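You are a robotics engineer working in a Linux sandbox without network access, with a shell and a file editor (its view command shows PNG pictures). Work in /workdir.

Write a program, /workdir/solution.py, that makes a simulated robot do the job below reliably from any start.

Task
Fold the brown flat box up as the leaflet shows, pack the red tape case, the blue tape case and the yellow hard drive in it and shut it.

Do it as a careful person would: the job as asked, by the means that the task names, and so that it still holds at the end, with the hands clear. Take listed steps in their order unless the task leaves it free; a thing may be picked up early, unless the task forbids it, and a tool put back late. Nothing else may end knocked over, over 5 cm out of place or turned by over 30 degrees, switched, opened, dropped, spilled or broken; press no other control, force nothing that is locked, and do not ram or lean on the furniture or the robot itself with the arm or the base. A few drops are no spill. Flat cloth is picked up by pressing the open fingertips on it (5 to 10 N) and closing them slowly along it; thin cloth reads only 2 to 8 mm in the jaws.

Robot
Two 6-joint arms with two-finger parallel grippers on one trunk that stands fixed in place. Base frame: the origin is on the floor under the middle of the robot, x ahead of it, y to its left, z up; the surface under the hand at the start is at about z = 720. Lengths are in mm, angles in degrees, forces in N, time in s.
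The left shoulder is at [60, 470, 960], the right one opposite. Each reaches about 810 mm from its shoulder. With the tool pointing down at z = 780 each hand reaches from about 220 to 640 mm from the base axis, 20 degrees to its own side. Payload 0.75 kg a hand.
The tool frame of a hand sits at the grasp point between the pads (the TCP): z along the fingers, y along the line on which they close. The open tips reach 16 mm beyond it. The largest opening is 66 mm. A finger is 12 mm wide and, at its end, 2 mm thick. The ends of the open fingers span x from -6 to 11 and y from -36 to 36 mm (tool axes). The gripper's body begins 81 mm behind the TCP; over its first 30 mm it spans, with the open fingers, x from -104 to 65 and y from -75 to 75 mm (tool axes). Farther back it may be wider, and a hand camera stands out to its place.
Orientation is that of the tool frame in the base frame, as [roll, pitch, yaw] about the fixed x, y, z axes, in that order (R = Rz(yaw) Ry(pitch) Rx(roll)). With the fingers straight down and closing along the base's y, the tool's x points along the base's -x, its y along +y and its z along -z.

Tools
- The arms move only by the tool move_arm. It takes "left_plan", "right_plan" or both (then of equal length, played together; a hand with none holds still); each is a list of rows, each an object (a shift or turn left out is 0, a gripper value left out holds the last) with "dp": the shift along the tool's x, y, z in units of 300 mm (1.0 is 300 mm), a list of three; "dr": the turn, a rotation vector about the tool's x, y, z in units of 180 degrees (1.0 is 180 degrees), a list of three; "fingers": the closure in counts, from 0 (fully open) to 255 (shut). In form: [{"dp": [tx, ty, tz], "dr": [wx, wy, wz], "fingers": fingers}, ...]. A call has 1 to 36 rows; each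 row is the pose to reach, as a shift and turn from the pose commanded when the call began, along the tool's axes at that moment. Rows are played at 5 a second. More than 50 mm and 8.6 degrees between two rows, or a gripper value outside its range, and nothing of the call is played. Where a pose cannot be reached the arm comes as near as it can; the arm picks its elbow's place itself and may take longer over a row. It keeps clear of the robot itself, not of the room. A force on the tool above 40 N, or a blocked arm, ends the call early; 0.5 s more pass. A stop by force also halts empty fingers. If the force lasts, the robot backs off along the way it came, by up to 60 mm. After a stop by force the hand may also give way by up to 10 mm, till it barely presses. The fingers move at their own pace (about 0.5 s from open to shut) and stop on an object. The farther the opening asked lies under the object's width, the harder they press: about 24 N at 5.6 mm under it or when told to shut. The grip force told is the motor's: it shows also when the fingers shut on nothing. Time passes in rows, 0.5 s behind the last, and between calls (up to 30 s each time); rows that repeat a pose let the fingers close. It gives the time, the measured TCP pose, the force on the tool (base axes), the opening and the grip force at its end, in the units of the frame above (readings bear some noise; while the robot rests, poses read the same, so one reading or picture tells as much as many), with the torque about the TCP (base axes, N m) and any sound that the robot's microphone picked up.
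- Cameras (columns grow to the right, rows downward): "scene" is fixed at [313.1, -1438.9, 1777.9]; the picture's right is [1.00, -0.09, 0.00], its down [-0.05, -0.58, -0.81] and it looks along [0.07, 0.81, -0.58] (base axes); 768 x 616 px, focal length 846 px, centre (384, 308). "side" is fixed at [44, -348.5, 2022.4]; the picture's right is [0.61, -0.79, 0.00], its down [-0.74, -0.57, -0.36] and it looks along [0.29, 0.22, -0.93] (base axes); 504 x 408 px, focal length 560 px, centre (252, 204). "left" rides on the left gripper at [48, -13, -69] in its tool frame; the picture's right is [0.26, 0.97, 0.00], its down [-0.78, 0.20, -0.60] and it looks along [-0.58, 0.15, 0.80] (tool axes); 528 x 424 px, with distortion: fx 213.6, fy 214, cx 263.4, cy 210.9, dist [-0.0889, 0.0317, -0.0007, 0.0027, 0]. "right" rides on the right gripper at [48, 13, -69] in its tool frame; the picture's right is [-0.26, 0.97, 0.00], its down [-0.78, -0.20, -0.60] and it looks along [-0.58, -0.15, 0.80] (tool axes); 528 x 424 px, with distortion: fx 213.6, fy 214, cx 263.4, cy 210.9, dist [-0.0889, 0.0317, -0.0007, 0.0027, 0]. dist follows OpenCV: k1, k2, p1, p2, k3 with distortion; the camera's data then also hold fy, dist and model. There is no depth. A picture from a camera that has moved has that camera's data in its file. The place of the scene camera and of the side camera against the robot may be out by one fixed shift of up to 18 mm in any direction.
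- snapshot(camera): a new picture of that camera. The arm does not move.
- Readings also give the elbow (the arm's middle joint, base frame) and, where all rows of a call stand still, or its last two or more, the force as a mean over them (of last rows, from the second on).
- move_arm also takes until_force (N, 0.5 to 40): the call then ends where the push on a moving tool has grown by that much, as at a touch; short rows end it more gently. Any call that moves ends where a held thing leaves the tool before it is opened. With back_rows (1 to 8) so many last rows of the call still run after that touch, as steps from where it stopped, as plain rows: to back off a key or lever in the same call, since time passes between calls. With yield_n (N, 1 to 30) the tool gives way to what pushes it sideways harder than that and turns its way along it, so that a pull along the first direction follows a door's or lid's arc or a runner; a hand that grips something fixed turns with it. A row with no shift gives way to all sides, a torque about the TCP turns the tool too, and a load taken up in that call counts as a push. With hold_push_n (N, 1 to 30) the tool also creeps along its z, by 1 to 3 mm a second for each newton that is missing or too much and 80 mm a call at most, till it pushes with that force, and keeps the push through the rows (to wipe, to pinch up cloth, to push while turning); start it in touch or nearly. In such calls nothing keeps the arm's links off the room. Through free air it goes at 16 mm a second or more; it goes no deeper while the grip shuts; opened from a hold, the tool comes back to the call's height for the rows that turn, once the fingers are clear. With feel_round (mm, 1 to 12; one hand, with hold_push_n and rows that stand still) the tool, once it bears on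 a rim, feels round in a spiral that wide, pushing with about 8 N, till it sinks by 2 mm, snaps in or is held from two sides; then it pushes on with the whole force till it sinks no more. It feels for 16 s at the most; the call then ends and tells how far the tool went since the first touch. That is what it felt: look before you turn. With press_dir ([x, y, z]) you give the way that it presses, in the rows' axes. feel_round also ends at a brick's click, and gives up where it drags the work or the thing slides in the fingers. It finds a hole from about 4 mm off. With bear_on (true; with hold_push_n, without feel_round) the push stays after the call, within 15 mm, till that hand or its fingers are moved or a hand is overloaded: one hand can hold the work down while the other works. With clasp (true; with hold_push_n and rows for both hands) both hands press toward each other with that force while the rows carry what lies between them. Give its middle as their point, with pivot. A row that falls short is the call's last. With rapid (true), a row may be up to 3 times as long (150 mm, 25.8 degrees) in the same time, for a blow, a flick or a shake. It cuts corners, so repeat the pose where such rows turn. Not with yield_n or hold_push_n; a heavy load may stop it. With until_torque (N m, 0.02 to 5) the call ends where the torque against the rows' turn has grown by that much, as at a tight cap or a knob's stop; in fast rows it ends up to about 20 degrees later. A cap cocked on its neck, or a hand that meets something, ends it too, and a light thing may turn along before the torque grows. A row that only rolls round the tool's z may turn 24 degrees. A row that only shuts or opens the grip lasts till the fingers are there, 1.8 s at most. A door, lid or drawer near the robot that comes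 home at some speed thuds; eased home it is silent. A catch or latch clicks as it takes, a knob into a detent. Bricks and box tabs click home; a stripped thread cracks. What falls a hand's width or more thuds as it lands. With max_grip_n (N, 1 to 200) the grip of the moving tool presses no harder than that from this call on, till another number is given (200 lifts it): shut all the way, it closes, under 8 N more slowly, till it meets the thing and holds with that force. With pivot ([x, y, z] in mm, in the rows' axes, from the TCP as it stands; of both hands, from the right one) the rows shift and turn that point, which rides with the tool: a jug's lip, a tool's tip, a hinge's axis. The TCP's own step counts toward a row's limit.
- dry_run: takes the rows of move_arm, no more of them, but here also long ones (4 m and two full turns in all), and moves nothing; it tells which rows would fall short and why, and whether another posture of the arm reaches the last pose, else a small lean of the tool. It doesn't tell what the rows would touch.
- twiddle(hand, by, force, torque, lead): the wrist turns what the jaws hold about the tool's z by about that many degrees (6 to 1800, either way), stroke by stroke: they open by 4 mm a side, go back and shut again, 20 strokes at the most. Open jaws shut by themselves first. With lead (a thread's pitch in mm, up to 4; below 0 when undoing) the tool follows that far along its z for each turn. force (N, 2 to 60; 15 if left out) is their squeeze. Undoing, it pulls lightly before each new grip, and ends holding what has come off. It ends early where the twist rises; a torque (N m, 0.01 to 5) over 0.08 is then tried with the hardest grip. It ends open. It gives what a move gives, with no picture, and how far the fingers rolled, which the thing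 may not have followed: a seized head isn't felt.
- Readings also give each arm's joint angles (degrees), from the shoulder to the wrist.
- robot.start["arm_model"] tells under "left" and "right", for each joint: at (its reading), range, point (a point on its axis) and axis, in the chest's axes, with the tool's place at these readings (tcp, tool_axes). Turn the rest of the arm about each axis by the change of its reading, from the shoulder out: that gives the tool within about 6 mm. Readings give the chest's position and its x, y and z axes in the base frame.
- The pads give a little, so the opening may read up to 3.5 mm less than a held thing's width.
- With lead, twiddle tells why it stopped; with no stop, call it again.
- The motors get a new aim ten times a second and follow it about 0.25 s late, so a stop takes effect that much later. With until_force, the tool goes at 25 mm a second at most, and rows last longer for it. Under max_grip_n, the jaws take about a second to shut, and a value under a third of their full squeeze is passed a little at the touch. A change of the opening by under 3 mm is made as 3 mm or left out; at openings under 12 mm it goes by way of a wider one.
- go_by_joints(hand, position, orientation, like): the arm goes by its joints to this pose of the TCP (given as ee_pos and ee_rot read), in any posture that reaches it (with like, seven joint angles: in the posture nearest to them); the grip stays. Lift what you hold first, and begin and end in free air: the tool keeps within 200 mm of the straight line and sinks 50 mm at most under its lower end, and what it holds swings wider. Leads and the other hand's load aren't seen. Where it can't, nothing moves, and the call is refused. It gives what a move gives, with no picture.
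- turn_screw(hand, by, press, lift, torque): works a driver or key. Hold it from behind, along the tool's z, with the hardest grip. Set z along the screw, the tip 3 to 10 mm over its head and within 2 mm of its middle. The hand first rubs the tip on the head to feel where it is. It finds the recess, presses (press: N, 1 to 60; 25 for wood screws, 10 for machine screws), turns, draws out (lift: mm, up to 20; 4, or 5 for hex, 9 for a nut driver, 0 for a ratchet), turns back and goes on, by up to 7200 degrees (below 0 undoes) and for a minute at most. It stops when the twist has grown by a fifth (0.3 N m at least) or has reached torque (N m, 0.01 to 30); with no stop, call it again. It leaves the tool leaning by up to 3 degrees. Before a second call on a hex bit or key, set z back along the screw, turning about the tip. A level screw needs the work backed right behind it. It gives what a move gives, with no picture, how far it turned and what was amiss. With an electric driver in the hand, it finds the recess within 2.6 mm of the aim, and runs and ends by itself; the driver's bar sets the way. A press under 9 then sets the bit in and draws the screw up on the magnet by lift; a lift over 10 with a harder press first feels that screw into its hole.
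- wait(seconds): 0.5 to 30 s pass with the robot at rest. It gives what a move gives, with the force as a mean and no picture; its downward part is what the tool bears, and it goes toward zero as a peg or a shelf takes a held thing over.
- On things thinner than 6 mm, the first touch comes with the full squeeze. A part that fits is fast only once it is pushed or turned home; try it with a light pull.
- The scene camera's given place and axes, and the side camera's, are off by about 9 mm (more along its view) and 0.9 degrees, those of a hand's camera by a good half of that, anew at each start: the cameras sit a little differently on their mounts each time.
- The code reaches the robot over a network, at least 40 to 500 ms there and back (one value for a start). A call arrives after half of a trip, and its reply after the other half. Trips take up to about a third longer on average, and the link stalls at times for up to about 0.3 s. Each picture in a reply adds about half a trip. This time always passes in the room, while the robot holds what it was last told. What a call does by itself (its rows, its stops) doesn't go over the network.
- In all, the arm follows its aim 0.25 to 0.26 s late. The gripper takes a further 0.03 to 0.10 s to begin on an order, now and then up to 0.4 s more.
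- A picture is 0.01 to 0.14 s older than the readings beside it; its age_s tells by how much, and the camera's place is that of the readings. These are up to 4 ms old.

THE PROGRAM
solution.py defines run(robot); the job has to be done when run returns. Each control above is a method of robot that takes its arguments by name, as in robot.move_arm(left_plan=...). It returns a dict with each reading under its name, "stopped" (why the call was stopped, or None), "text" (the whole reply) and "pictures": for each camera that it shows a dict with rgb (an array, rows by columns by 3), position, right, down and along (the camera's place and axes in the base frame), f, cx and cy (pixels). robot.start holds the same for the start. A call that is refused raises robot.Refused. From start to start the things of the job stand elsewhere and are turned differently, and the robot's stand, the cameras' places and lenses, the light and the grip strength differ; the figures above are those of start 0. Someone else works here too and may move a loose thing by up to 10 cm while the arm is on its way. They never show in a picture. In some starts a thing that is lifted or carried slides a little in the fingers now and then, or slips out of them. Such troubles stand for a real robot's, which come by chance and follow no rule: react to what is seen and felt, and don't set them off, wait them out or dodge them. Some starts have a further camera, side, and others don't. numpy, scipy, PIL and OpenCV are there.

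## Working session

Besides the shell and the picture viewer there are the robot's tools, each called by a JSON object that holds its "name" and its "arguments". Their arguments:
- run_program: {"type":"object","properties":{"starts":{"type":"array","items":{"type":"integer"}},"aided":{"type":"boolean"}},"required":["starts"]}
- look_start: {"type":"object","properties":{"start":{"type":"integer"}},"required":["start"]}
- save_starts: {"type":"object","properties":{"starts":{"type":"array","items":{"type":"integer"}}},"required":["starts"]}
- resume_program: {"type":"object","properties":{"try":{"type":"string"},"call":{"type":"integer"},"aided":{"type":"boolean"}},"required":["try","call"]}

Start 0 reads:
t: 0.0
left_ee_pos: [396.6, 131.6, 964.1]
left_ee_rot: [179.5, -0.5, 179.9]
left_contact_force: [-0.6, 0.5, 0.3]
left_torque: [0.04, 0.03, 0.02]
left_finger_gap: 65.9
left_grasp_force: 0.1
left_joint angles: [45.1, 25.4, 0.0, 72.5, 0.0, 82.8, 44.9]
left_elbow: [189.0, 341.0, 1204.9]
right_ee_pos: [317.4, -156.5, 1043.6]
right_ee_rot: [-179.5, -0.4, 180.0]
right_contact_force: [-0.1, -0.4, 0.0]
right_torque: [0.02, 0.01, 0.02]
right_finger_gap: 65.9
right_grasp_force: 0.1
right_joint angles: [50.6, 9.5, 0.0, 81.0, 0.0, 90.2, 50.5]
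right_elbow: [127.9, -386.0, 1245.9]
chest position: [-0.1, 0.1, 960.0]
chest axes: [[1.0, -0.0004, 0.0], [0.0004, 1.0, 0.0], [0.0, 0.0, 1.0]]
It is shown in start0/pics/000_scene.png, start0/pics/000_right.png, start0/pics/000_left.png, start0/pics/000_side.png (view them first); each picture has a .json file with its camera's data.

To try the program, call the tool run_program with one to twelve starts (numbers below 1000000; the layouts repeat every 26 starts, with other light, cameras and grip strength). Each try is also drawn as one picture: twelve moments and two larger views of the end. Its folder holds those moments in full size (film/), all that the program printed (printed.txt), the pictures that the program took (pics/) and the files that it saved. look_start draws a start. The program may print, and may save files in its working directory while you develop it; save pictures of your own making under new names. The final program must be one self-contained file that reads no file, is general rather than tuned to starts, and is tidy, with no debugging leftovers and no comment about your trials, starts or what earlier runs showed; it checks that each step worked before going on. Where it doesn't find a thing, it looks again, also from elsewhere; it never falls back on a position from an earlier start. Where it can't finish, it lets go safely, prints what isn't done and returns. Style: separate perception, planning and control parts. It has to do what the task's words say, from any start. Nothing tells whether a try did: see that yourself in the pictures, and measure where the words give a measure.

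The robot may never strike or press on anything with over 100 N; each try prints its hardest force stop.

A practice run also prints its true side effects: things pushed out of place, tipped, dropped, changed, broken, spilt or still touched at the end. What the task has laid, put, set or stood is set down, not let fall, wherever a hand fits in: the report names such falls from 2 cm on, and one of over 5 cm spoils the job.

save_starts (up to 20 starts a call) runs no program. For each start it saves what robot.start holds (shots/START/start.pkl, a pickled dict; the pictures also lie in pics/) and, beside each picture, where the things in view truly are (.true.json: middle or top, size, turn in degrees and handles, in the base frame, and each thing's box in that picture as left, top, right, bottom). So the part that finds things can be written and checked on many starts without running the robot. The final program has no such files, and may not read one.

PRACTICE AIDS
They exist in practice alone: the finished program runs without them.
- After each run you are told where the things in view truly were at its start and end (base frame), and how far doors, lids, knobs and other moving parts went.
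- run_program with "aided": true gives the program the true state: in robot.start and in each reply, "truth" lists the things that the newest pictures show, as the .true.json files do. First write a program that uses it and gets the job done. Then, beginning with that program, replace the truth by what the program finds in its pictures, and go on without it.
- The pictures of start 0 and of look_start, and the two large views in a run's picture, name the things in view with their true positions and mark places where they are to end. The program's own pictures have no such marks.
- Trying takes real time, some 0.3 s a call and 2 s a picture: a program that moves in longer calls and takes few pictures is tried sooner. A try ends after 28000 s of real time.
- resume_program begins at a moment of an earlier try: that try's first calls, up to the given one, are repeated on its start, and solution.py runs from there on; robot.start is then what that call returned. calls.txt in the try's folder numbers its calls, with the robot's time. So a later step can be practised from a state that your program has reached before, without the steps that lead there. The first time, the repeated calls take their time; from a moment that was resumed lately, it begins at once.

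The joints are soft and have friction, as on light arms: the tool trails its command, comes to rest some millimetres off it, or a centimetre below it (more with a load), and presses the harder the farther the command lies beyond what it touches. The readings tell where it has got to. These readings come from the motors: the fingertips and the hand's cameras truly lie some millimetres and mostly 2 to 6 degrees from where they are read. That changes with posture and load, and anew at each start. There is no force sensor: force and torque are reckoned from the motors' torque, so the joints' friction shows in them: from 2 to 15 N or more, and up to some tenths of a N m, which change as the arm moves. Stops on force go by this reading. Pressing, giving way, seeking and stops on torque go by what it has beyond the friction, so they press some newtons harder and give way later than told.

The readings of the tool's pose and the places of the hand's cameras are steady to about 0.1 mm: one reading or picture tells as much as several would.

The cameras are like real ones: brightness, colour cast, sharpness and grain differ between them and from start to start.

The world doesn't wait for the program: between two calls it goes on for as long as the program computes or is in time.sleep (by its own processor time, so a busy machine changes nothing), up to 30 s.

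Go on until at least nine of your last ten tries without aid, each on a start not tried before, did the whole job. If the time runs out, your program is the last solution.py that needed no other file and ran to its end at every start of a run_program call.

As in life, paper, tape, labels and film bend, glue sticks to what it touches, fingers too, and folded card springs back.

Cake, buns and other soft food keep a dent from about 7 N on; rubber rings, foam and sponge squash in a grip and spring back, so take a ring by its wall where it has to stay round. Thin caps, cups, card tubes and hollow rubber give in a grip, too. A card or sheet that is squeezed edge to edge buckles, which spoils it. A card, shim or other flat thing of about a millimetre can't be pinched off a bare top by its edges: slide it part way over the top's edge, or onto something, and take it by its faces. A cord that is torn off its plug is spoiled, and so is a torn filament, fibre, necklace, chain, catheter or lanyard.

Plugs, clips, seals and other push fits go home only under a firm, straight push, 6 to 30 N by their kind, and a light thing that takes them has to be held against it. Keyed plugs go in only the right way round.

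```bash
cd /workdir; ls -laR . | head -50; for f in start0/pics/*.json; do echo $f; cat $f; echo; done; nproc; free -g; python3 -V; pip list 2>/dev/null
```

```text
.:
total 16
drwxr-xr-x  4 agent agent 4096 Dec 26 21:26 .
drwxr-xr-x 22 root  root  4096 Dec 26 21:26 ..
drwxr-xr-x  2 agent agent 4096 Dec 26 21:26 pics
drwxr-xr-x  3 agent agent 4096 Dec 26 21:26 start0

./pics:
total 8
drwxr-xr-x 2 agent agent 4096 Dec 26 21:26 .
drwxr-xr-x 4 agent agent 4096 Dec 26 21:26 ..

./start0:
total 12
drwxr-xr-x 3 agent agent 4096 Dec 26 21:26 .
drwxr-xr-x 4 agent agent 4096 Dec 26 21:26 ..
drwxr-xr-x 2 agent agent 4096 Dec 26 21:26 pics

./start0/pics:
total 1696
drwxr-xr-x 2 agent agent   4096 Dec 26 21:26 .
drwxr-xr-x 3 agent agent   4096 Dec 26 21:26 ..
-rw-r--r-- 1 agent agent    272 Jan  1  1970 000_left.json
-rw-r--r-- 1 agent agent 306621 Jan  1  1970 000_left.png
-rw-r--r-- 1 agent agent    276 Jan  1  1970 000_right.json
-rw-r--r-- 1 agent agent 333259 Jan  1  1970 000_right.png
-rw-r--r-- 1 agent agent    194 Jan  1  1970 000_scene.json
-rw-r--r-- 1 agent agent 714902 Jan  1  1970 000_scene.png
-rw-r--r-- 1 agent agent    195 Jan  1  1970 000_side.json
-rw-r--r-- 1 agent agent 351959 Jan  1  1970 000_side.png
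start0/pics/000_left.json
{"position": [349.6, 117.5, 1034.5], "right": [-0.2534, 0.9673, 0.01], "down": [0.782, 0.1988, 0.5906], "along": [0.5694, 0.1575, -0.8068], "f": 213.6, "cx": 263.4, "cy": 210.9, "fy": 214.0, "dist": [-0.0889, 0.0317, -0.0007, 0.0027, 0], "model": "radial", "age_s": 0.045}
start0/pics/000_right.json
{"position": [270.0, -143.6, 1113.5], "right": [0.255, 0.9669, -0.012], "down": [0.7807, -0.1986, 0.5925], "along": [0.5705, -0.1604, -0.8055], "f": 213.6, "cx": 263.4, "cy": 210.9, "fy": 214.0, "dist": [-0.0889, 0.0317, -0.0007, 0.0027, 0], "model": "radial", "age_s": 0.047}
start0/pics/000_scene.json
{"position": [313.1, -1438.9, 1777.9], "right": [0.9959, -0.09, 0.0], "down": [-0.0524, -0.58, -0.8129], "along": [0.0732, 0.8096, -0.5824], "f": 846.2, "cx": 384.0, "cy": 308.0, "age_s": 0.082}
start0/pics/000_side.json
{"position": [44.0, -348.5, 2022.4], "right": [0.6122, -0.7907, 0.0], "down": [-0.7365, -0.5702, -0.364], "along": [0.2878, 0.2228, -0.9314], "f": 560.5, "cx": 252.0, "cy": 204.0, "age_s": 0.104}
2
               total        used        free      shared  buff/cache   available
Mem:               3           0           3           0           0           3
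Swap:              0           0           0
Python 3.13.15
```

View /workdir/start0/pics/000_scene.png

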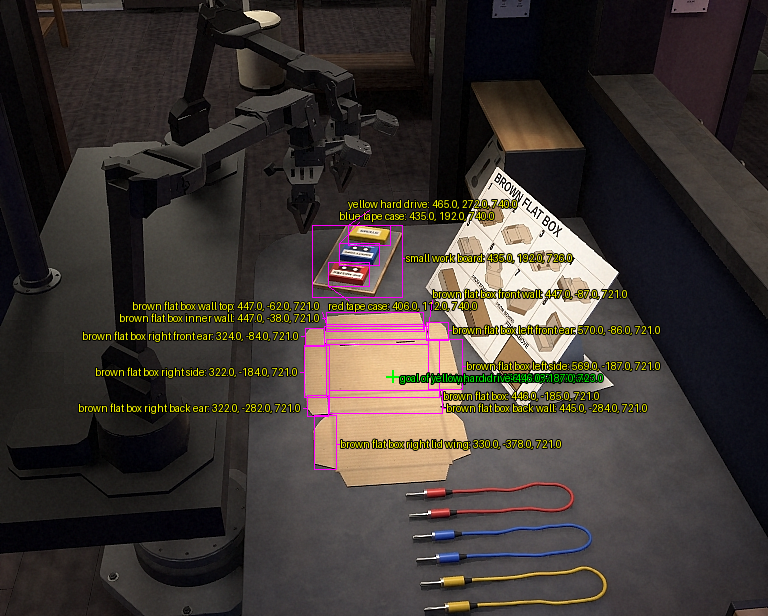

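View /workdir/start0/pics/000_side.png

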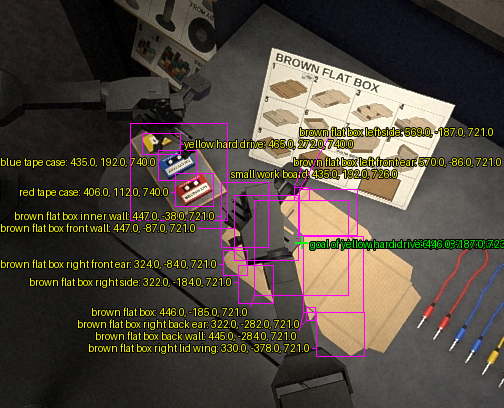

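View /workdir/start0/pics/000_left.png

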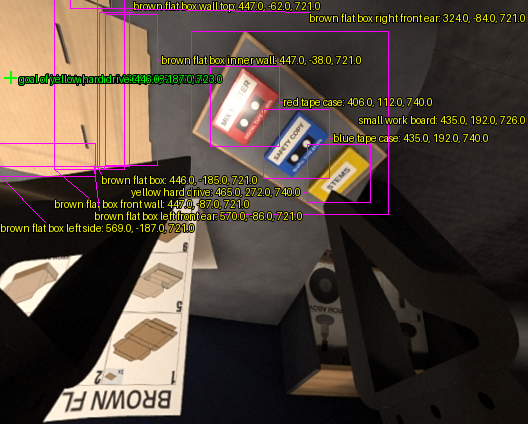

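View /workdir/start0/pics/000_right.png

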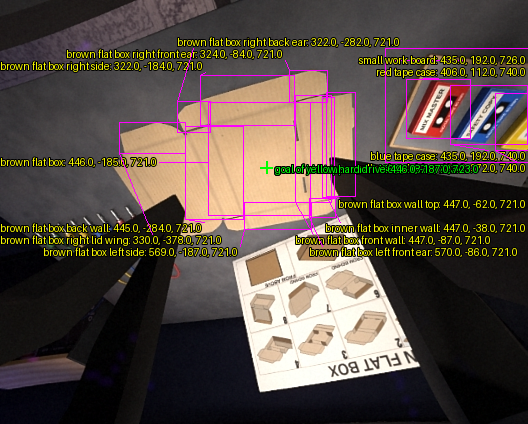

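{"name": "save_starts", "arguments": {"starts": [0,1,2,3,4,5,6,7,8,9,10,11,12]}}

```text
shots/0: start.pkl, pics/000_scene.true.json, pics/000_right.true.json, pics/000_left.true.json, pics/000_side.true.json
shots/1: start.pkl, pics/000_scene.true.json, pics/000_right.true.json, pics/000_left.true.json, pics/000_side.true.json
shots/2: start.pkl, pics/000_scene.true.json, pics/000_right.true.json, pics/000_left.true.json, pics/000_side.true.json
shots/3: start.pkl, pics/000_scene.true.json, pics/000_right.true.json, pics/000_left.true.json, pics/000_side.true.json
shots/4: start.pkl, pics/000_scene.true.json, pics/000_right.true.json, pics/000_left.true.json, pics/000_side.true.json
shots/5: start.pkl, pics/000_scene.true.json, pics/000_right.true.json, pics/000_left.true.json, pics/000_side.true.json
shots/6: start.pkl, pics/000_scene.true.json, pics/000_right.true.json, pics/000_left.true.json, pics/000_side.true.json
shots/7: start.pkl, pics/000_scene.true.json, pics/000_right.true.json, pics/000_left.true.json, pics/000_side.true.json
shots/8: start.pkl, pics/000_scene.true.json, pics/000_right.true.json, pics/000_left.true.json, pics/000_side.true.json
shots/9: start.pkl, pics/000_scene.true.json, pics/000_right.true.json, pics/000_left.true.json, pics/000_side.true.json
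shots/10: start.pkl, pics/000_scene.true.json, pics/000_right.true.json, pics/000_left.true.json, pics/000_side.true.json
shots/11: start.pkl, pics/000_scene.true.json, pics/000_right.true.json, pics/000_left.true.json, pics/000_side.true.json
shots/12: start.pkl, pics/000_scene.true.json, pics/000_right.true.json, pics/000_left.true.json, pics/000_side.true.json
```

```bash
cd /workdir; python3 -c "
import numpy, scipy, cv2, PIL
print(numpy.__version__, scipy.__version__, cv2.__version__, PIL.__version__)
try:
    import matplotlib; print('mpl')
except Exception as e: print(e)
try:
    import mujoco; print('mj')
except Exception as e: print(e)
"; which gcc g++ cc
```

```text
2.3.5 1.16.1 4.12.0 12.3.0
No module named 'matplotlib'
mjwhich: no gcc in (/usr/local/sbin:/usr/local/bin:/usr/sbin:/usr/bin:/sbin:/bin)
which: no g++ in (/usr/local/sbin:/usr/local/bin:/usr/sbin:/usr/bin:/sbin:/bin)
which: no cc in (/usr/local/sbin:/usr/local/bin:/usr/sbin:/usr/bin:/sbin:/bin)
```

{"name": "save_starts", "arguments": {"starts": [13,14,15,16,17,18,19,20,21,22,23,24,25]}}

```text
shots/13: start.pkl, pics/000_scene.true.json, pics/000_right.true.json, pics/000_left.true.json, pics/000_side.true.json
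shots/14: start.pkl, pics/000_scene.true.json, pics/000_right.true.json, pics/000_left.true.json, pics/000_side.true.json
shots/15: start.pkl, pics/000_scene.true.json, pics/000_right.true.json, pics/000_left.true.json, pics/000_side.true.json
shots/16: start.pkl, pics/000_scene.true.json, pics/000_right.true.json, pics/000_left.true.json, pics/000_side.true.json
shots/17: start.pkl, pics/000_scene.true.json, pics/000_right.true.json, pics/000_left.true.json, pics/000_side.true.json
shots/18: start.pkl, pics/000_scene.true.json, pics/000_right.true.json, pics/000_left.true.json, pics/000_side.true.json
shots/19: start.pkl, pics/000_scene.true.json, pics/000_right.true.json, pics/000_left.true.json, pics/000_side.true.json
shots/20: start.pkl, pics/000_scene.true.json, pics/000_right.true.json, pics/000_left.true.json, pics/000_side.true.json
shots/21: start.pkl, pics/000_scene.true.json, pics/000_right.true.json, pics/000_left.true.json, pics/000_side.true.json
shots/22: start.pkl, pics/000_scene.true.json, pics/000_right.true.json, pics/000_left.true.json, pics/000_side.true.json
shots/23: start.pkl, pics/000_scene.true.json, pics/000_right.true.json, pics/000_left.true.json, pics/000_side.true.json
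shots/24: start.pkl, pics/000_scene.true.json, pics/000_right.true.json, pics/000_left.true.json, pics/000_side.true.json
shots/25: start.pkl, pics/000_scene.true.json, pics/000_right.true.json, pics/000_left.true.json, pics/000_side.true.json
```

```bash
cd /workdir; ls shots/0 shots/0/pics; cat shots/0/pics/000_scene.true.json; echo; python3 -c "
import pickle
d=pickle.load(open('shots/0/start.pkl','rb'))
for k,v in d.items():
    if k=='pictures':
        for c,p in v.items(): print(c,{a:(b if a!='rgb' else b.shape) for a,b in p.items()})
    else: print(k,':',v)
"
```

```text
shots/0:
pics
start.pkl

shots/0/pics:
000_left.json
000_left.png
000_left.true.json
000_right.json
000_right.png
000_right.true.json
000_scene.json
000_scene.png
000_scene.true.json
000_side.json
000_side.png
000_side.true.json
{"time_s": 0.0, "things": [{"name": "brown flat box", "centre": [446.0, -185.0, 721.0], "size": [203.0, 153.0, 3.0], "yaw": 179.0, "tilt": 0, "foot_top_z": [720.0, 723.0], "box": [326, 339, 439, 397]}, {"name": "red tape case", "centre": [406.0, 112.0, 740.0], "size": [79.0, 54.0, 16.0], "yaw": 160.0, "tilt": 0, "foot_top_z": [732.0, 748.0], "box": [328, 262, 369, 286]}, {"name": "brown flat box inside", "top": [446.0, -187.0, 723.0], "size": [176.0, 116.0], "yaw": 179.0}, {"name": "blue tape case", "centre": [435.0, 192.0, 740.0], "size": [79.0, 54.0, 16.0], "yaw": 160.0, "tilt": 0, "foot_top_z": [732.0, 748.0], "box": [339, 243, 379, 265]}, {"name": "yellow hard drive", "centre": [465.0, 272.0, 740.0], "size": [90.0, 48.0, 16.0], "yaw": 160.0, "tilt": 0, "foot_top_z": [732.0, 748.0], "box": [348, 225, 390, 245]}, {"name": "small work board", "centre": [435.0, 192.0, 726.0], "size": [140.0, 260.0, 12.0], "yaw": 160.0, "tilt": 0, "foot_top_z": [720.0, 732.0], "box": [312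, 225, 402, 297]}, {"name": "brown flat box inner wall", "centre": [447.0, -38.0, 721.0], "handles": [[447.0, -25.0, 721.0]], "moves": "turns", "axis": [1.0, -0.01, 0.0], "pivot": [447.0, -59.0, 721.0], "now": 0.0, "shut_open": [90.0, 0.0], "box": [326, 312, 423, 329]}, {"name": "brown flat box wall top", "centre": [447.0, -62.0, 721.0], "moves": "turns", "axis": [1.0, -0.01, 0.0], "pivot": [447.0, -66.0, 721.0], "now": -0.0, "shut_open": [90.0, 0.0], "box": [326, 324, 424, 331]}, {"name": "brown flat box right side", "centre": [322.0, -184.0, 721.0], "moves": "turns", "axis": [0.01, 1.0, 0.0], "pivot": [344.0, -184.0, 721.0], "now": 0.0, "shut_open": [90.0, 0.0], "box": [304, 345, 329, 397]}, {"name": "brown flat box front wall", "centre": [447.0, -87.0, 721.0], "moves": "turns", "axis": [1.0, -0.01, 0.0], "pivot": [446.0, -109.0, 721.0], "now": -0.0, "shut_open": [90.0, 0.0], "box": [324, 326, 428, 344]}, {"name": "brown flat box right front ear", "centre": [324.0, -84.0, 721.0], "handles": [[328.0, -63.0, 721.0]], "moves": "turns", "axis": [1.0, -0.01, 0.0], "pivot": [323.0, -111.0, 721.0], "now": -0.0, "shut_open": [90.0, 0.0], "box": [305, 328, 324, 346]}, {"name": "brown flat box right back ear", "centre": [322.0, -282.0, 721.0], "handles": [[326.0, -300.0, 721.0]], "moves": "turns", "axis": [-1.0, 0.01, 0.0], "pivot": [321.0, -257.0, 721.0], "now": 0.0, "shut_open": [90.0, 0.0], "box": [307, 395, 328, 416]}, {"name": "brown flat box back wall", "centre": [445.0, -284.0, 721.0], "moves": "turns", "axis": [-1.0, 0.01, 0.0], "pivot": [445.0, -262.0, 721.0], "now": -0.0, "shut_open": [90.0, 0.0], "box": [329, 390, 442, 413]}, {"name": "brown flat box left front ear", "centre": [570.0, -86.0, 721.0], "handles": [[561.0, -65.0, 721.0]], "moves": "turns", "axis": [1.0, -0.01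, 0.0], "pivot": [570.0, -113.0, 721.0], "now": -0.0, "shut_open": [90.0, 0.0], "box": [426, 322, 448, 340]}, {"name": "brown flat box right lid wing", "centre": [330.0, -378.0, 721.0], "handles": [[319.0, -387.0, 721.0]], "moves": "turns", "axis": [0.01, 1.0, 0.0], "pivot": [346.0, -376.0, 721.0], "now": 0.0, "shut_open": [90.0, 0.0], "box": [314, 415, 336, 469]}, {"name": "brown flat box left side", "centre": [569.0, -187.0, 721.0], "moves": "turns", "axis": [-0.01, -1.0, 0.0], "pivot": [547.0, -186.0, 721.0], "now": 0.0, "shut_open": [90.0, 0.0], "box": [428, 339, 462, 389]}]}
stopped : None
text : t: 0.0
left_ee_pos: [396.6, 131.6, 964.1]
left_ee_rot: [179.5, -0.5, 179.9]
left_contact_force: [-0.6, 0.5, 0.3]
left_torque: [0.04, 0.03, 0.02]
left_finger_gap: 65.9
left_grasp_force: 0.1
left_joint angles: [45.1, 25.4, 0.0, 72.5, 0.0, 82.8, 44.9]
left_elbow: [189.0, 341.0, 1204.9]
right_ee_pos: [317.4, -156.5, 1043.6]
right_ee_rot: [-179.5, -0.4, 180.0]
right_contact_force: [-0.1, -0.4, 0.0]
right_torque: [0.02, 0.01, 0.02]
right_finger_gap: 65.9
right_grasp_force: 0.1
right_joint angles: [50.6, 9.5, 0.0, 81.0, 0.0, 90.2, 50.5]
right_elbow: [127.9, -386.0, 1245.9]
chest position: [-0.1, 0.1, 960.0]
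chest axes: [[1.0, -0.0004, 0.0], [0.0004, 1.0, 0.0], [0.0, 0.0, 1.0]]
t : 0.0
left_ee_pos : [396.6, 131.6, 964.1]
left_ee_rot : [179.5, -0.5, 179.9]
left_contact_force : [-0.6, 0.5, 0.3]
left_torque : [0.04, 0.03, 0.02]
left_finger_gap : 65.9
left_grasp_force : 0.1
left_joint angles : [45.1, 25.4, 0.0, 72.5, 0.0, 82.8, 44.9]
left_elbow : [189.0, 341.0, 1204.9]
right_ee_pos : [317.4, -156.5, 1043.6]
right_ee_rot : [-179.5, -0.4, 180.0]
right_contact_force : [-0.1, -0.4, 0.0]
right_torque : [0.02, 0.01, 0.02]
right_finger_gap : 65.9
right_grasp_force : 0.1
right_joint angles : [50.6, 9.5, 0.0, 81.0, 0.0, 90.2, 50.5]
right_elbow : [127.9, -386.0, 1245.9]
chest position : [-0.1, 0.1, 960.0]
chest axes : [[1.0, -0.0004, 0.0], [0.0004, 1.0, 0.0], [0.0, 0.0, 1.0]]
scene {'position': array([  313.1, -1438.9,  1777.9]), 'right': array([ 0.9959, -0.09  ,  0.    ]), 'down': array([-0.0524, -0.58  , -0.8129]), 'along': array([ 0.0732,  0.8096, -0.5824]), 'f': 846.2, 'cx': 384.0, 'cy': 308.0, 'age_s': 0.082, 'rgb': (616, 768, 3)}
right {'position': array([ 270. , -143.6, 1113.5]), 'right': array([ 0.255 ,  0.9669, -0.012 ]), 'down': array([ 0.7807, -0.1986,  0.5925]), 'along': array([ 0.5705, -0.1604, -0.8055]), 'f': 213.6, 'cx': 263.4, 'cy': 210.9, 'fy': 214.0, 'dist': array([-0.0889,  0.0317, -0.0007,  0.0027,  0.    ]), 'model': 'radial', 'age_s': 0.047, 'rgb': (424, 528, 3)}
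left {'position': array([ 349.6,  117.5, 1034.5]), 'right': array([-0.2534,  0.9673,  0.01  ]), 'down': array([0.782 , 0.1988, 0.5906]), 'along': array([ 0.5694,  0.1575, -0.8068]), 'f': 213.6, 'cx': 263.4, 'cy': 210.9, 'fy': 214.0, 'dist': array([-0.0889,  0.0317, -0.0007,  0.0027,  0.    ]), 'model': 'radial', 'age_s': 0.045, 'rgb': (424, 528, 3)}
side {'position': array([  44. , -348.5, 2022.4]), 'right': array([ 0.6122, -0.7907,  0.    ]), 'down': array([-0.7365, -0.5702, -0.364 ]), 'along': array([ 0.2878,  0.2228, -0.9314]), 'f': 560.5, 'cx': 252.0, 'cy': 204.0, 'age_s': 0.104, 'rgb': (408, 504, 3)}
arm_model : {'left': {'at': [45.09, 25.44, 0.0, 72.54, 0.04, 82.76, 44.92], 'range': [[-175.0, 175.0], [-104.0, 70.0], [0.0, 0.0], [2.0, 178.0], [-175.0, 175.0], [-105.0, 126.0], [-175.0, 175.0]], 'point': [[60.0, 470.0, -48.0], [60.0, 470.0, 0.0], [60.0, 470.0, 0.0], [188.9, 340.6, 245.3], [328.8, 200.3, 217.6], [398.7, 130.2, 203.7], [397.7, 131.1, 99.0]], 'axis': [[0.0, 0.0, -1.0], [0.7083, 0.7059, 0.0], [0.0, 0.0, 0.0], [0.7083, 0.7059, 0.0], [-0.6991, 0.7014, 0.1388], [0.7082, 0.706, -0.0007], [0.0097, -0.0086, 0.9999]], 'slides': [False, False, False, False, False, False, False], 'tcp': [396.8, 131.9, 4.0], 'tool_axes': [[-1.0, 0.0021, 0.0089], [0.0022, 1.0, 0.0086], [-0.0089, 0.0086, -0.9999]]}, 'right': {'at': [50.6, 9.48, 0.0, 81.04, 0.02, 90.17, 50.5], 'range': [[-175.0, 175.0], [-104.0, 70.0], [0.0, 0.0], [2.0, 178.0], [-175.0, 175.0], [-105.0, 126.0], [-175.0, 175.0]], 'point': [[60.0, -470.0, -48.1], [60.0, -470.0, 0.0], [60.0, -470.0, 0.0], [128.6, -386.4, 286.1], [255.6, -231.9, 284.3], [319.0, -154.6, 283.4], [318.2, -155.6, 178.6]], 'axis': [[0.0, 0.0, 1.0], [-0.7728, 0.6347, 0.0], [0.0, 0.0, 0.0], [-0.7728, 0.6347, 0.0], [0.6347, 0.7727, -0.0091], [-0.7728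, 0.6347, 0.0004], [-0.0079, -0.009, -0.9999]], 'slides': [False, False, False, False, False, False, False], 'tcp': [317.5, -156.4, 83.6], 'tool_axes': [[-1.0, -0.001, 0.0071], [-0.001, 1.0, -0.009], [-0.0071, -0.009, -0.9999]]}}
```

```bash
cd /workdir; mkdir -p viz; python3 -c "
import pickle,json,numpy as np,cv2
ims=[]
for s in range(26):
    d=pickle.load(open(f'shots/{s}/start.pkl','rb'))
    T={}
    for c in d['pictures']:
        for t in json.load(open(f'shots/{s}/pics/000_{c}.true.json'))['things']: T[t['name']]=t
    print('---',s,list(d['pictures']),d['left_ee_pos'],d['right_ee_pos'],d['chest position'],d['pictures']['scene']['position'],d['pictures']['scene']['f'])
    for n,t in T.items():
        if 'size' in t and 'centre' in t: print('   ',n,t['centre'],t['size'],t['yaw'])
    im=d['pictures']['scene']['rgb'].copy()
    cv2.putText(im,str(s),(10,40),0,1.5,(255,255,0),3)
    ims.append(im)
for k in range(0,26,6):
    g=ims[k:k+6]
    while len(g)<6: g.append(np.zeros_like(ims[0]))
    g=[cv2.resize(i,(640,513),interpolation=cv2.INTER_AREA) for i in g]
    cv2.imwrite(f'viz/scenes{k//6}.png',np.vstack([np.hstack(g[:3]),np.hstack(g[3:])])[:,:,::-1])
"
```

```text
--- 0 ['scene', 'right', 'left', 'side'] [396.6, 131.6, 964.1] [317.4, -156.5, 1043.6] [-0.1, 0.1, 960.0] [  313.1 -1438.9  1777.9] 846.2
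    brown flat box [446.0, -185.0, 721.0] [203.0, 153.0, 3.0] 179.0
    red tape case [406.0, 112.0, 740.0] [79.0, 54.0, 16.0] 160.0
    blue tape case [435.0, 192.0, 740.0] [79.0, 54.0, 16.0] 160.0
    yellow hard drive [465.0, 272.0, 740.0] [90.0, 48.0, 16.0] 160.0
    small work board [435.0, 192.0, 726.0] [140.0, 260.0, 12.0] 160.0
--- 1 ['scene', 'right', 'left', 'side'] [442.0, 301.3, 997.1] [352.0, -32.6, 966.5] [0.1, 0.1, 959.8] [-502.   667.3 2078.7] 846.2
    brown flat box [421.0, -96.0, 721.0] [203.0, 153.0, 3.0] 174.0
    red tape case [363.0, 358.0, 740.0] [79.0, 54.0, 16.0] 25.0
    blue tape case [398.0, 281.0, 740.0] [79.0, 54.0, 16.0] 25.0
    yellow hard drive [434.0, 204.0, 740.0] [90.0, 48.0, 16.0] 25.0
    small work board [398.0, 281.0, 726.0] [140.0, 260.0, 12.0] 25.0
--- 2 ['scene', 'right', 'left', 'side'] [332.2, 124.2, 1049.7] [324.2, -141.8, 1019.5] [0.1, 0.1, 960.2] [ 229.4 -807.1 1369.6] 616.0
    brown flat box [514.0, -208.0, 721.0] [203.0, 153.0, 3.0] -172.0
    red tape case [552.0, 232.0, 740.0] [79.0, 54.0, 16.0] -40.0
    blue tape case [498.0, 166.0, 740.0] [79.0, 54.0, 16.0] -40.0
    yellow hard drive [443.0, 101.0, 740.0] [90.0, 48.0, 16.0] -40.0
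    small work board [498.0, 166.0, 726.0] [140.0, 260.0, 12.0] -40.0
--- 3 ['scene', 'right', 'left', 'side'] [427.5, 321.4, 1058.5] [347.0, -67.8, 1002.4] [0.1, 0.0, 959.9] [-237.7  305.9 1884. ] 846.2
    brown flat box [396.0, -86.0, 721.0] [203.0, 153.0, 3.0] 165.0
    red tape case [419.0, 315.0, 740.0] [79.0, 54.0, 16.0] 68.0
    blue tape case [498.0, 284.0, 740.0] [79.0, 54.0, 16.0] 68.0
    yellow hard drive [576.0, 252.0, 740.0] [90.0, 48.0, 16.0] 68.0
    small work board [498.0, 284.0, 726.0] [140.0, 260.0, 12.0] 68.0
--- 4 ['scene', 'right', 'left', 'side'] [408.0, 90.8, 949.3] [403.7, -292.3, 948.8] [0.0, 0.0, 960.1] [-354.3 -960.8 1554.8] 846.2
    brown flat box [410.0, -228.0, 721.0] [203.0, 153.0, 3.0] 158.0
    red tape case [285.0, 173.0, 740.0] [79.0, 54.0, 16.0] 11.0
    blue tape case [301.0, 90.0, 740.0] [79.0, 54.0, 16.0] 11.0
    yellow hard drive [316.0, 6.0, 740.0] [90.0, 48.0, 16.0] 11.0
    small work board [301.0, 90.0, 726.0] [140.0, 260.0, 12.0] 11.0
--- 5 ['scene', 'right', 'left', 'side'] [323.0, 144.8, 1027.5] [395.2, -135.4, 963.9] [-0.0, -0.1, 960.0] [   82.9 -1438.5  1838.2] 846.2
    brown flat box [481.0, -235.0, 721.0] [203.0, 153.0, 3.0] 154.0
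    red tape case [437.0, 91.0, 740.0] [79.0, 54.0, 16.0] -158.0
    blue tape case [405.0, 170.0, 740.0] [79.0, 54.0, 16.0] -158.0
    yellow hard drive [373.0, 248.0, 740.0] [90.0, 48.0, 16.0] -158.0
    small work board [405.0, 170.0, 726.0] [140.0, 260.0, 12.0] -158.0
--- 6 ['scene', 'right', 'left', 'side'] [434.7, 236.3, 949.1] [320.3, -151.3, 1050.3] [0.2, -0.0, 959.8] [ 127.4  359.7 1572.5] 674.7
    brown flat box [449.0, -180.0, 721.0] [203.0, 153.0, 3.0] 171.0
    red tape case [450.0, 107.0, 740.0] [79.0, 54.0, 16.0] -129.0
    blue tape case [384.0, 161.0, 740.0] [79.0, 54.0, 16.0] -129.0
    yellow hard drive [318.0, 214.0, 740.0] [90.0, 48.0, 16.0] -129.0
    small work board [384.0, 161.0, 726.0] [140.0, 260.0, 12.0] -129.0
--- 7 ['scene', 'right', 'left', 'side'] [432.6, 338.0, 983.0] [337.4, -106.5, 973.0] [0.1, -0.0, 960.1] [-200.9  448.5 1345.2] 846.2
    brown flat box [438.0, -79.0, 721.0] [203.0, 153.0, 3.0] -175.0
    red tape case [446.0, 200.0, 740.0] [79.0, 54.0, 16.0] -106.0
    blue tape case [364.0, 223.0, 740.0] [79.0, 54.0, 16.0] -106.0
    yellow hard drive [282.0, 246.0, 740.0] [90.0, 48.0, 16.0] -106.0
    small work board [364.0, 223.0, 726.0] [140.0, 260.0, 12.0] -106.0
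--- 8 ['scene', 'right', 'left', 'side'] [399.8, 284.4, 1023.5] [345.5, -75.8, 982.6] [0.0, -0.1, 960.2] [ -475.6 -1064.   1886.3] 846.2
    brown flat box [451.0, -119.0, 721.0] [203.0, 153.0, 3.0] -178.0
    red tape case [480.0, 190.0, 740.0] [79.0, 54.0, 16.0] -114.0
    blue tape case [402.0, 225.0, 740.0] [79.0, 54.0, 16.0] -114.0
    yellow hard drive [325.0, 260.0, 740.0] [90.0, 48.0, 16.0] -114.0
    small work board [402.0, 225.0, 726.0] [140.0, 260.0, 12.0] -114.0
--- 9 ['scene', 'right', 'left', 'side'] [394.8, 400.2, 1017.2] [287.9, -27.4, 925.9] [0.1, 0.1, 960.0] [ 831.3 -430.1 1379.1] 627.0
    brown flat box [410.0, -17.0, 721.0] [203.0, 153.0, 3.0] -171.0
    red tape case [304.0, 240.0, 740.0] [79.0, 54.0, 16.0] 142.0
    blue tape case [356.0, 306.0, 740.0] [79.0, 54.0, 16.0] 142.0
    yellow hard drive [409.0, 373.0, 740.0] [90.0, 48.0, 16.0] 142.0
    small work board [356.0, 306.0, 726.0] [140.0, 260.0, 12.0] 142.0
--- 10 ['scene', 'right', 'left', 'side'] [362.8, 208.6, 986.3] [280.7, -72.4, 1035.6] [-0.0, 0.1, 960.0] [-6.0000e-01 -8.2530e+02  1.7615e+03] 846.2
    brown flat box [404.0, -102.0, 721.0] [203.0, 153.0, 3.0] 166.0
    red tape case [444.0, 204.0, 740.0] [79.0, 54.0, 16.0] -114.0
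    blue tape case [366.0, 239.0, 740.0] [79.0, 54.0, 16.0] -114.0
    yellow hard drive [289.0, 274.0, 740.0] [90.0, 48.0, 16.0] -114.0
    small work board [366.0, 239.0, 726.0] [140.0, 260.0, 12.0] -114.0
--- 11 ['scene', 'right', 'left', 'side'] [372.2, 189.5, 956.7] [340.3, -95.9, 983.4] [-0.1, -0.2, 960.1] [ 698.9  418.8 1551.9] 846.2
    brown flat box [420.0, -126.0, 721.0] [203.0, 153.0, 3.0] 155.0
    red tape case [278.0, 187.0, 740.0] [79.0, 54.0, 16.0] 72.0
    blue tape case [358.0, 161.0, 740.0] [79.0, 54.0, 16.0] 72.0
    yellow hard drive [439.0, 135.0, 740.0] [90.0, 48.0, 16.0] 72.0
    small work board [358.0, 161.0, 726.0] [140.0, 260.0, 12.0] 72.0
--- 12 ['scene', 'right', 'left', 'side'] [405.5, 203.1, 984.3] [325.9, -138.1, 1017.2] [-0.1, 0.1, 959.8] [  75.6 -551.2 1572.5] 701.6
    brown flat box [440.0, -154.0, 721.0] [203.0, 153.0, 3.0] 176.0
    red tape case [271.0, 82.0, 740.0] [79.0, 54.0, 16.0] 149.0
    blue tape case [315.0, 155.0, 740.0] [79.0, 54.0, 16.0] 149.0
    yellow hard drive [359.0, 228.0, 740.0] [90.0, 48.0, 16.0] 149.0
    small work board [315.0, 155.0, 726.0] [140.0, 260.0, 12.0] 149.0
--- 13 ['scene', 'right', 'left', 'side'] [365.4, 203.9, 1035.7] [337.1, -109.1, 1047.1] [-0.0, -0.2, 960.0] [  -84.  -1065.2  1474. ] 846.2
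    brown flat box [444.0, -167.0, 721.0] [203.0, 153.0, 3.0] -172.0
    red tape case [473.0, 172.0, 740.0] [79.0, 54.0, 16.0] 100.0
    blue tape case [557.0, 186.0, 740.0] [79.0, 54.0, 16.0] 100.0
    yellow hard drive [640.0, 201.0, 740.0] [90.0, 48.0, 16.0] 100.0
    small work board [557.0, 186.0, 726.0] [140.0, 260.0, 12.0] 100.0
--- 14 ['scene', 'right', 'left', 'side'] [330.8, 124.7, 1014.0] [405.3, -281.0, 951.8] [0.2, -0.1, 959.8] [ -64.8  334.  1446.6] 790.3
    brown flat box [405.0, -250.0, 721.0] [203.0, 153.0, 3.0] 150.0
    red tape case [459.0, 49.0, 740.0] [79.0, 54.0, 16.0] -118.0
    blue tape case [384.0, 89.0, 740.0] [79.0, 54.0, 16.0] -118.0
    yellow hard drive [309.0, 128.0, 740.0] [90.0, 48.0, 16.0] -118.0
    small work board [384.0, 89.0, 726.0] [140.0, 260.0, 12.0] -118.0
--- 15 ['scene', 'right', 'left', 'side'] [389.1, 153.5, 964.0] [410.5, -217.3, 958.2] [0.0, 0.2, 959.8] [ 250.1 -826.  1289.5] 676.2
    brown flat box [462.0, -174.0, 721.0] [203.0, 153.0, 3.0] -171.0
    red tape case [411.0, 65.0, 740.0] [79.0, 54.0, 16.0] 176.0
    blue tape case [418.0, 149.0, 740.0] [79.0, 54.0, 16.0] 176.0
    yellow hard drive [424.0, 234.0, 740.0] [90.0, 48.0, 16.0] 176.0
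    small work board [418.0, 149.0, 726.0] [140.0, 260.0, 12.0] 176.0
--- 16 ['scene', 'right', 'left', 'side'] [380.7, 294.4, 1017.3] [339.1, -100.1, 989.5] [0.1, -0.1, 960.0] [ 188.1 -724.6 1344.8] 623.8
    brown flat box [397.0, -71.0, 721.0] [203.0, 153.0, 3.0] 173.0
    red tape case [386.0, 207.0, 740.0] [79.0, 54.0, 16.0] 113.0
    blue tape case [464.0, 240.0, 740.0] [79.0, 54.0, 16.0] 113.0
    yellow hard drive [542.0, 273.0, 740.0] [90.0, 48.0, 16.0] 113.0
    small work board [464.0, 240.0, 726.0] [140.0, 260.0, 12.0] 113.0
--- 17 ['scene', 'right', 'left', 'side'] [434.7, 369.4, 1043.4] [283.3, -61.2, 956.5] [-0.1, -0.1, 959.9] [ 224.9  976.9 1588.6] 846.2
    brown flat box [400.0, -77.0, 721.0] [203.0, 153.0, 3.0] -178.0
    red tape case [481.0, 347.0, 740.0] [79.0, 54.0, 16.0] 28.0
    blue tape case [521.0, 272.0, 740.0] [79.0, 54.0, 16.0] 28.0
    yellow hard drive [561.0, 197.0, 740.0] [90.0, 48.0, 16.0] 28.0
    small work board [521.0, 272.0, 726.0] [140.0, 260.0, 12.0] 28.0
--- 18 ['scene', 'right', 'left', 'side'] [326.9, 135.9, 990.6] [371.4, -191.3, 960.0] [0.1, -0.2, 960.1] [  98.  -821.5 1309.1] 702.9
    brown flat box [491.0, -222.0, 721.0] [203.0, 153.0, 3.0] 164.0
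    red tape case [387.0, 227.0, 740.0] [79.0, 54.0, 16.0] 35.0
    blue tape case [435.0, 157.0, 740.0] [79.0, 54.0, 16.0] 35.0
    yellow hard drive [483.0, 87.0, 740.0] [90.0, 48.0, 16.0] 35.0
    small work board [435.0, 157.0, 726.0] [140.0, 260.0, 12.0] 35.0
--- 19 ['scene', 'right', 'left', 'side'] [350.6, 48.1, 997.0] [349.4, -229.4, 1040.7] [0.2, -0.1, 960.1] [ 334.3  346.9 1565.5] 823.8
    brown flat box [489.0, -257.0, 721.0] [203.0, 153.0, 3.0] -169.0
    red tape case [595.0, 71.0, 740.0] [79.0, 54.0, 16.0] -92.0
    blue tape case [510.0, 73.0, 740.0] [79.0, 54.0, 16.0] -92.0
    yellow hard drive [425.0, 76.0, 740.0] [90.0, 48.0, 16.0] -92.0
    small work board [510.0, 73.0, 726.0] [140.0, 260.0, 12.0] -92.0
--- 20 ['scene', 'right', 'left', 'side'] [342.8, 385.1, 1016.8] [289.2, -5.7, 925.5] [0.0, 0.1, 960.1] [-152.8  436.8 1430.7] 842.9
    brown flat box [404.0, -31.0, 721.0] [203.0, 153.0, 3.0] -179.0
    red tape case [379.0, 234.0, 740.0] [79.0, 54.0, 16.0] -177.0
    blue tape case [374.0, 319.0, 740.0] [79.0, 54.0, 16.0] -177.0
    yellow hard drive [369.0, 404.0, 740.0] [90.0, 48.0, 16.0] -177.0
    small work board [374.0, 319.0, 726.0] [140.0, 260.0, 12.0] -177.0
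--- 21 ['scene', 'right', 'left', 'side'] [363.3, 208.4, 1040.9] [335.7, -110.6, 1041.1] [-0.0, 0.1, 960.0] [ 392.9 -543.2 1558.1] 553.2
    brown flat box [463.0, -100.0, 721.0] [203.0, 153.0, 3.0] -176.0
    red tape case [480.0, 297.0, 740.0] [79.0, 54.0, 16.0] 11.0
    blue tape case [497.0, 214.0, 740.0] [79.0, 54.0, 16.0] 11.0
    yellow hard drive [513.0, 130.0, 740.0] [90.0, 48.0, 16.0] 11.0
    small work board [497.0, 214.0, 726.0] [140.0, 260.0, 12.0] 11.0
--- 22 ['scene', 'right', 'left', 'side'] [321.2, 149.5, 1034.4] [333.9, -118.7, 1044.0] [-0.1, -0.2, 960.0] [ 205.8 -700.  1423.3] 672.2
    brown flat box [468.0, -128.0, 721.0] [203.0, 153.0, 3.0] -173.0
    red tape case [394.0, 308.0, 740.0] [79.0, 54.0, 16.0] 24.0
    blue tape case [428.0, 230.0, 740.0] [79.0, 54.0, 16.0] 24.0
    yellow hard drive [462.0, 152.0, 740.0] [90.0, 48.0, 16.0] 24.0
    small work board [428.0, 230.0, 726.0] [140.0, 260.0, 12.0] 24.0
--- 23 ['scene', 'right', 'left', 'side'] [331.5, 125.8, 1049.6] [336.6, -110.5, 1044.9] [0.0, 0.2, 960.0] [ 761.  -592.8 1472.6] 637.3
    brown flat box [413.0, -169.0, 721.0] [203.0, 153.0, 3.0] 167.0
    red tape case [359.0, 87.0, 740.0] [79.0, 54.0, 16.0] 178.0
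    blue tape case [362.0, 172.0, 740.0] [79.0, 54.0, 16.0] 178.0
    yellow hard drive [365.0, 257.0, 740.0] [90.0, 48.0, 16.0] 178.0
    small work board [362.0, 172.0, 726.0] [140.0, 260.0, 12.0] 178.0
--- 24 ['scene', 'right', 'left', 'side'] [373.6, 187.3, 980.8] [397.5, -129.7, 960.9] [-0.1, -0.0, 960.0] [ 270.8 -732.1 1423.5] 658.6
    brown flat box [390.0, -127.0, 721.0] [203.0, 153.0, 3.0] 151.0
    red tape case [428.0, 146.0, 740.0] [79.0, 54.0, 16.0] -109.0
    blue tape case [347.0, 173.0, 740.0] [79.0, 54.0, 16.0] -109.0
    yellow hard drive [267.0, 201.0, 740.0] [90.0, 48.0, 16.0] -109.0
    small work board [347.0, 173.0, 726.0] [140.0, 260.0, 12.0] -109.0
--- 25 ['scene', 'right', 'left', 'side'] [339.2, 101.7, 1015.6] [396.7, -256.6, 1005.9] [-0.0, -0.1, 960.0] [-288.7  313.8 1760.9] 846.2
    brown flat box [446.0, -188.0, 721.0] [203.0, 153.0, 3.0] 159.0
    red tape case [452.0, 130.0, 740.0] [79.0, 54.0, 16.0] -91.0
    blue tape case [367.0, 132.0, 740.0] [79.0, 54.0, 16.0] -91.0
    yellow hard drive [282.0, 133.0, 740.0] [90.0, 48.0, 16.0] -91.0
    small work board [367.0, 132.0, 726.0] [140.0, 260.0, 12.0] -91.0
```

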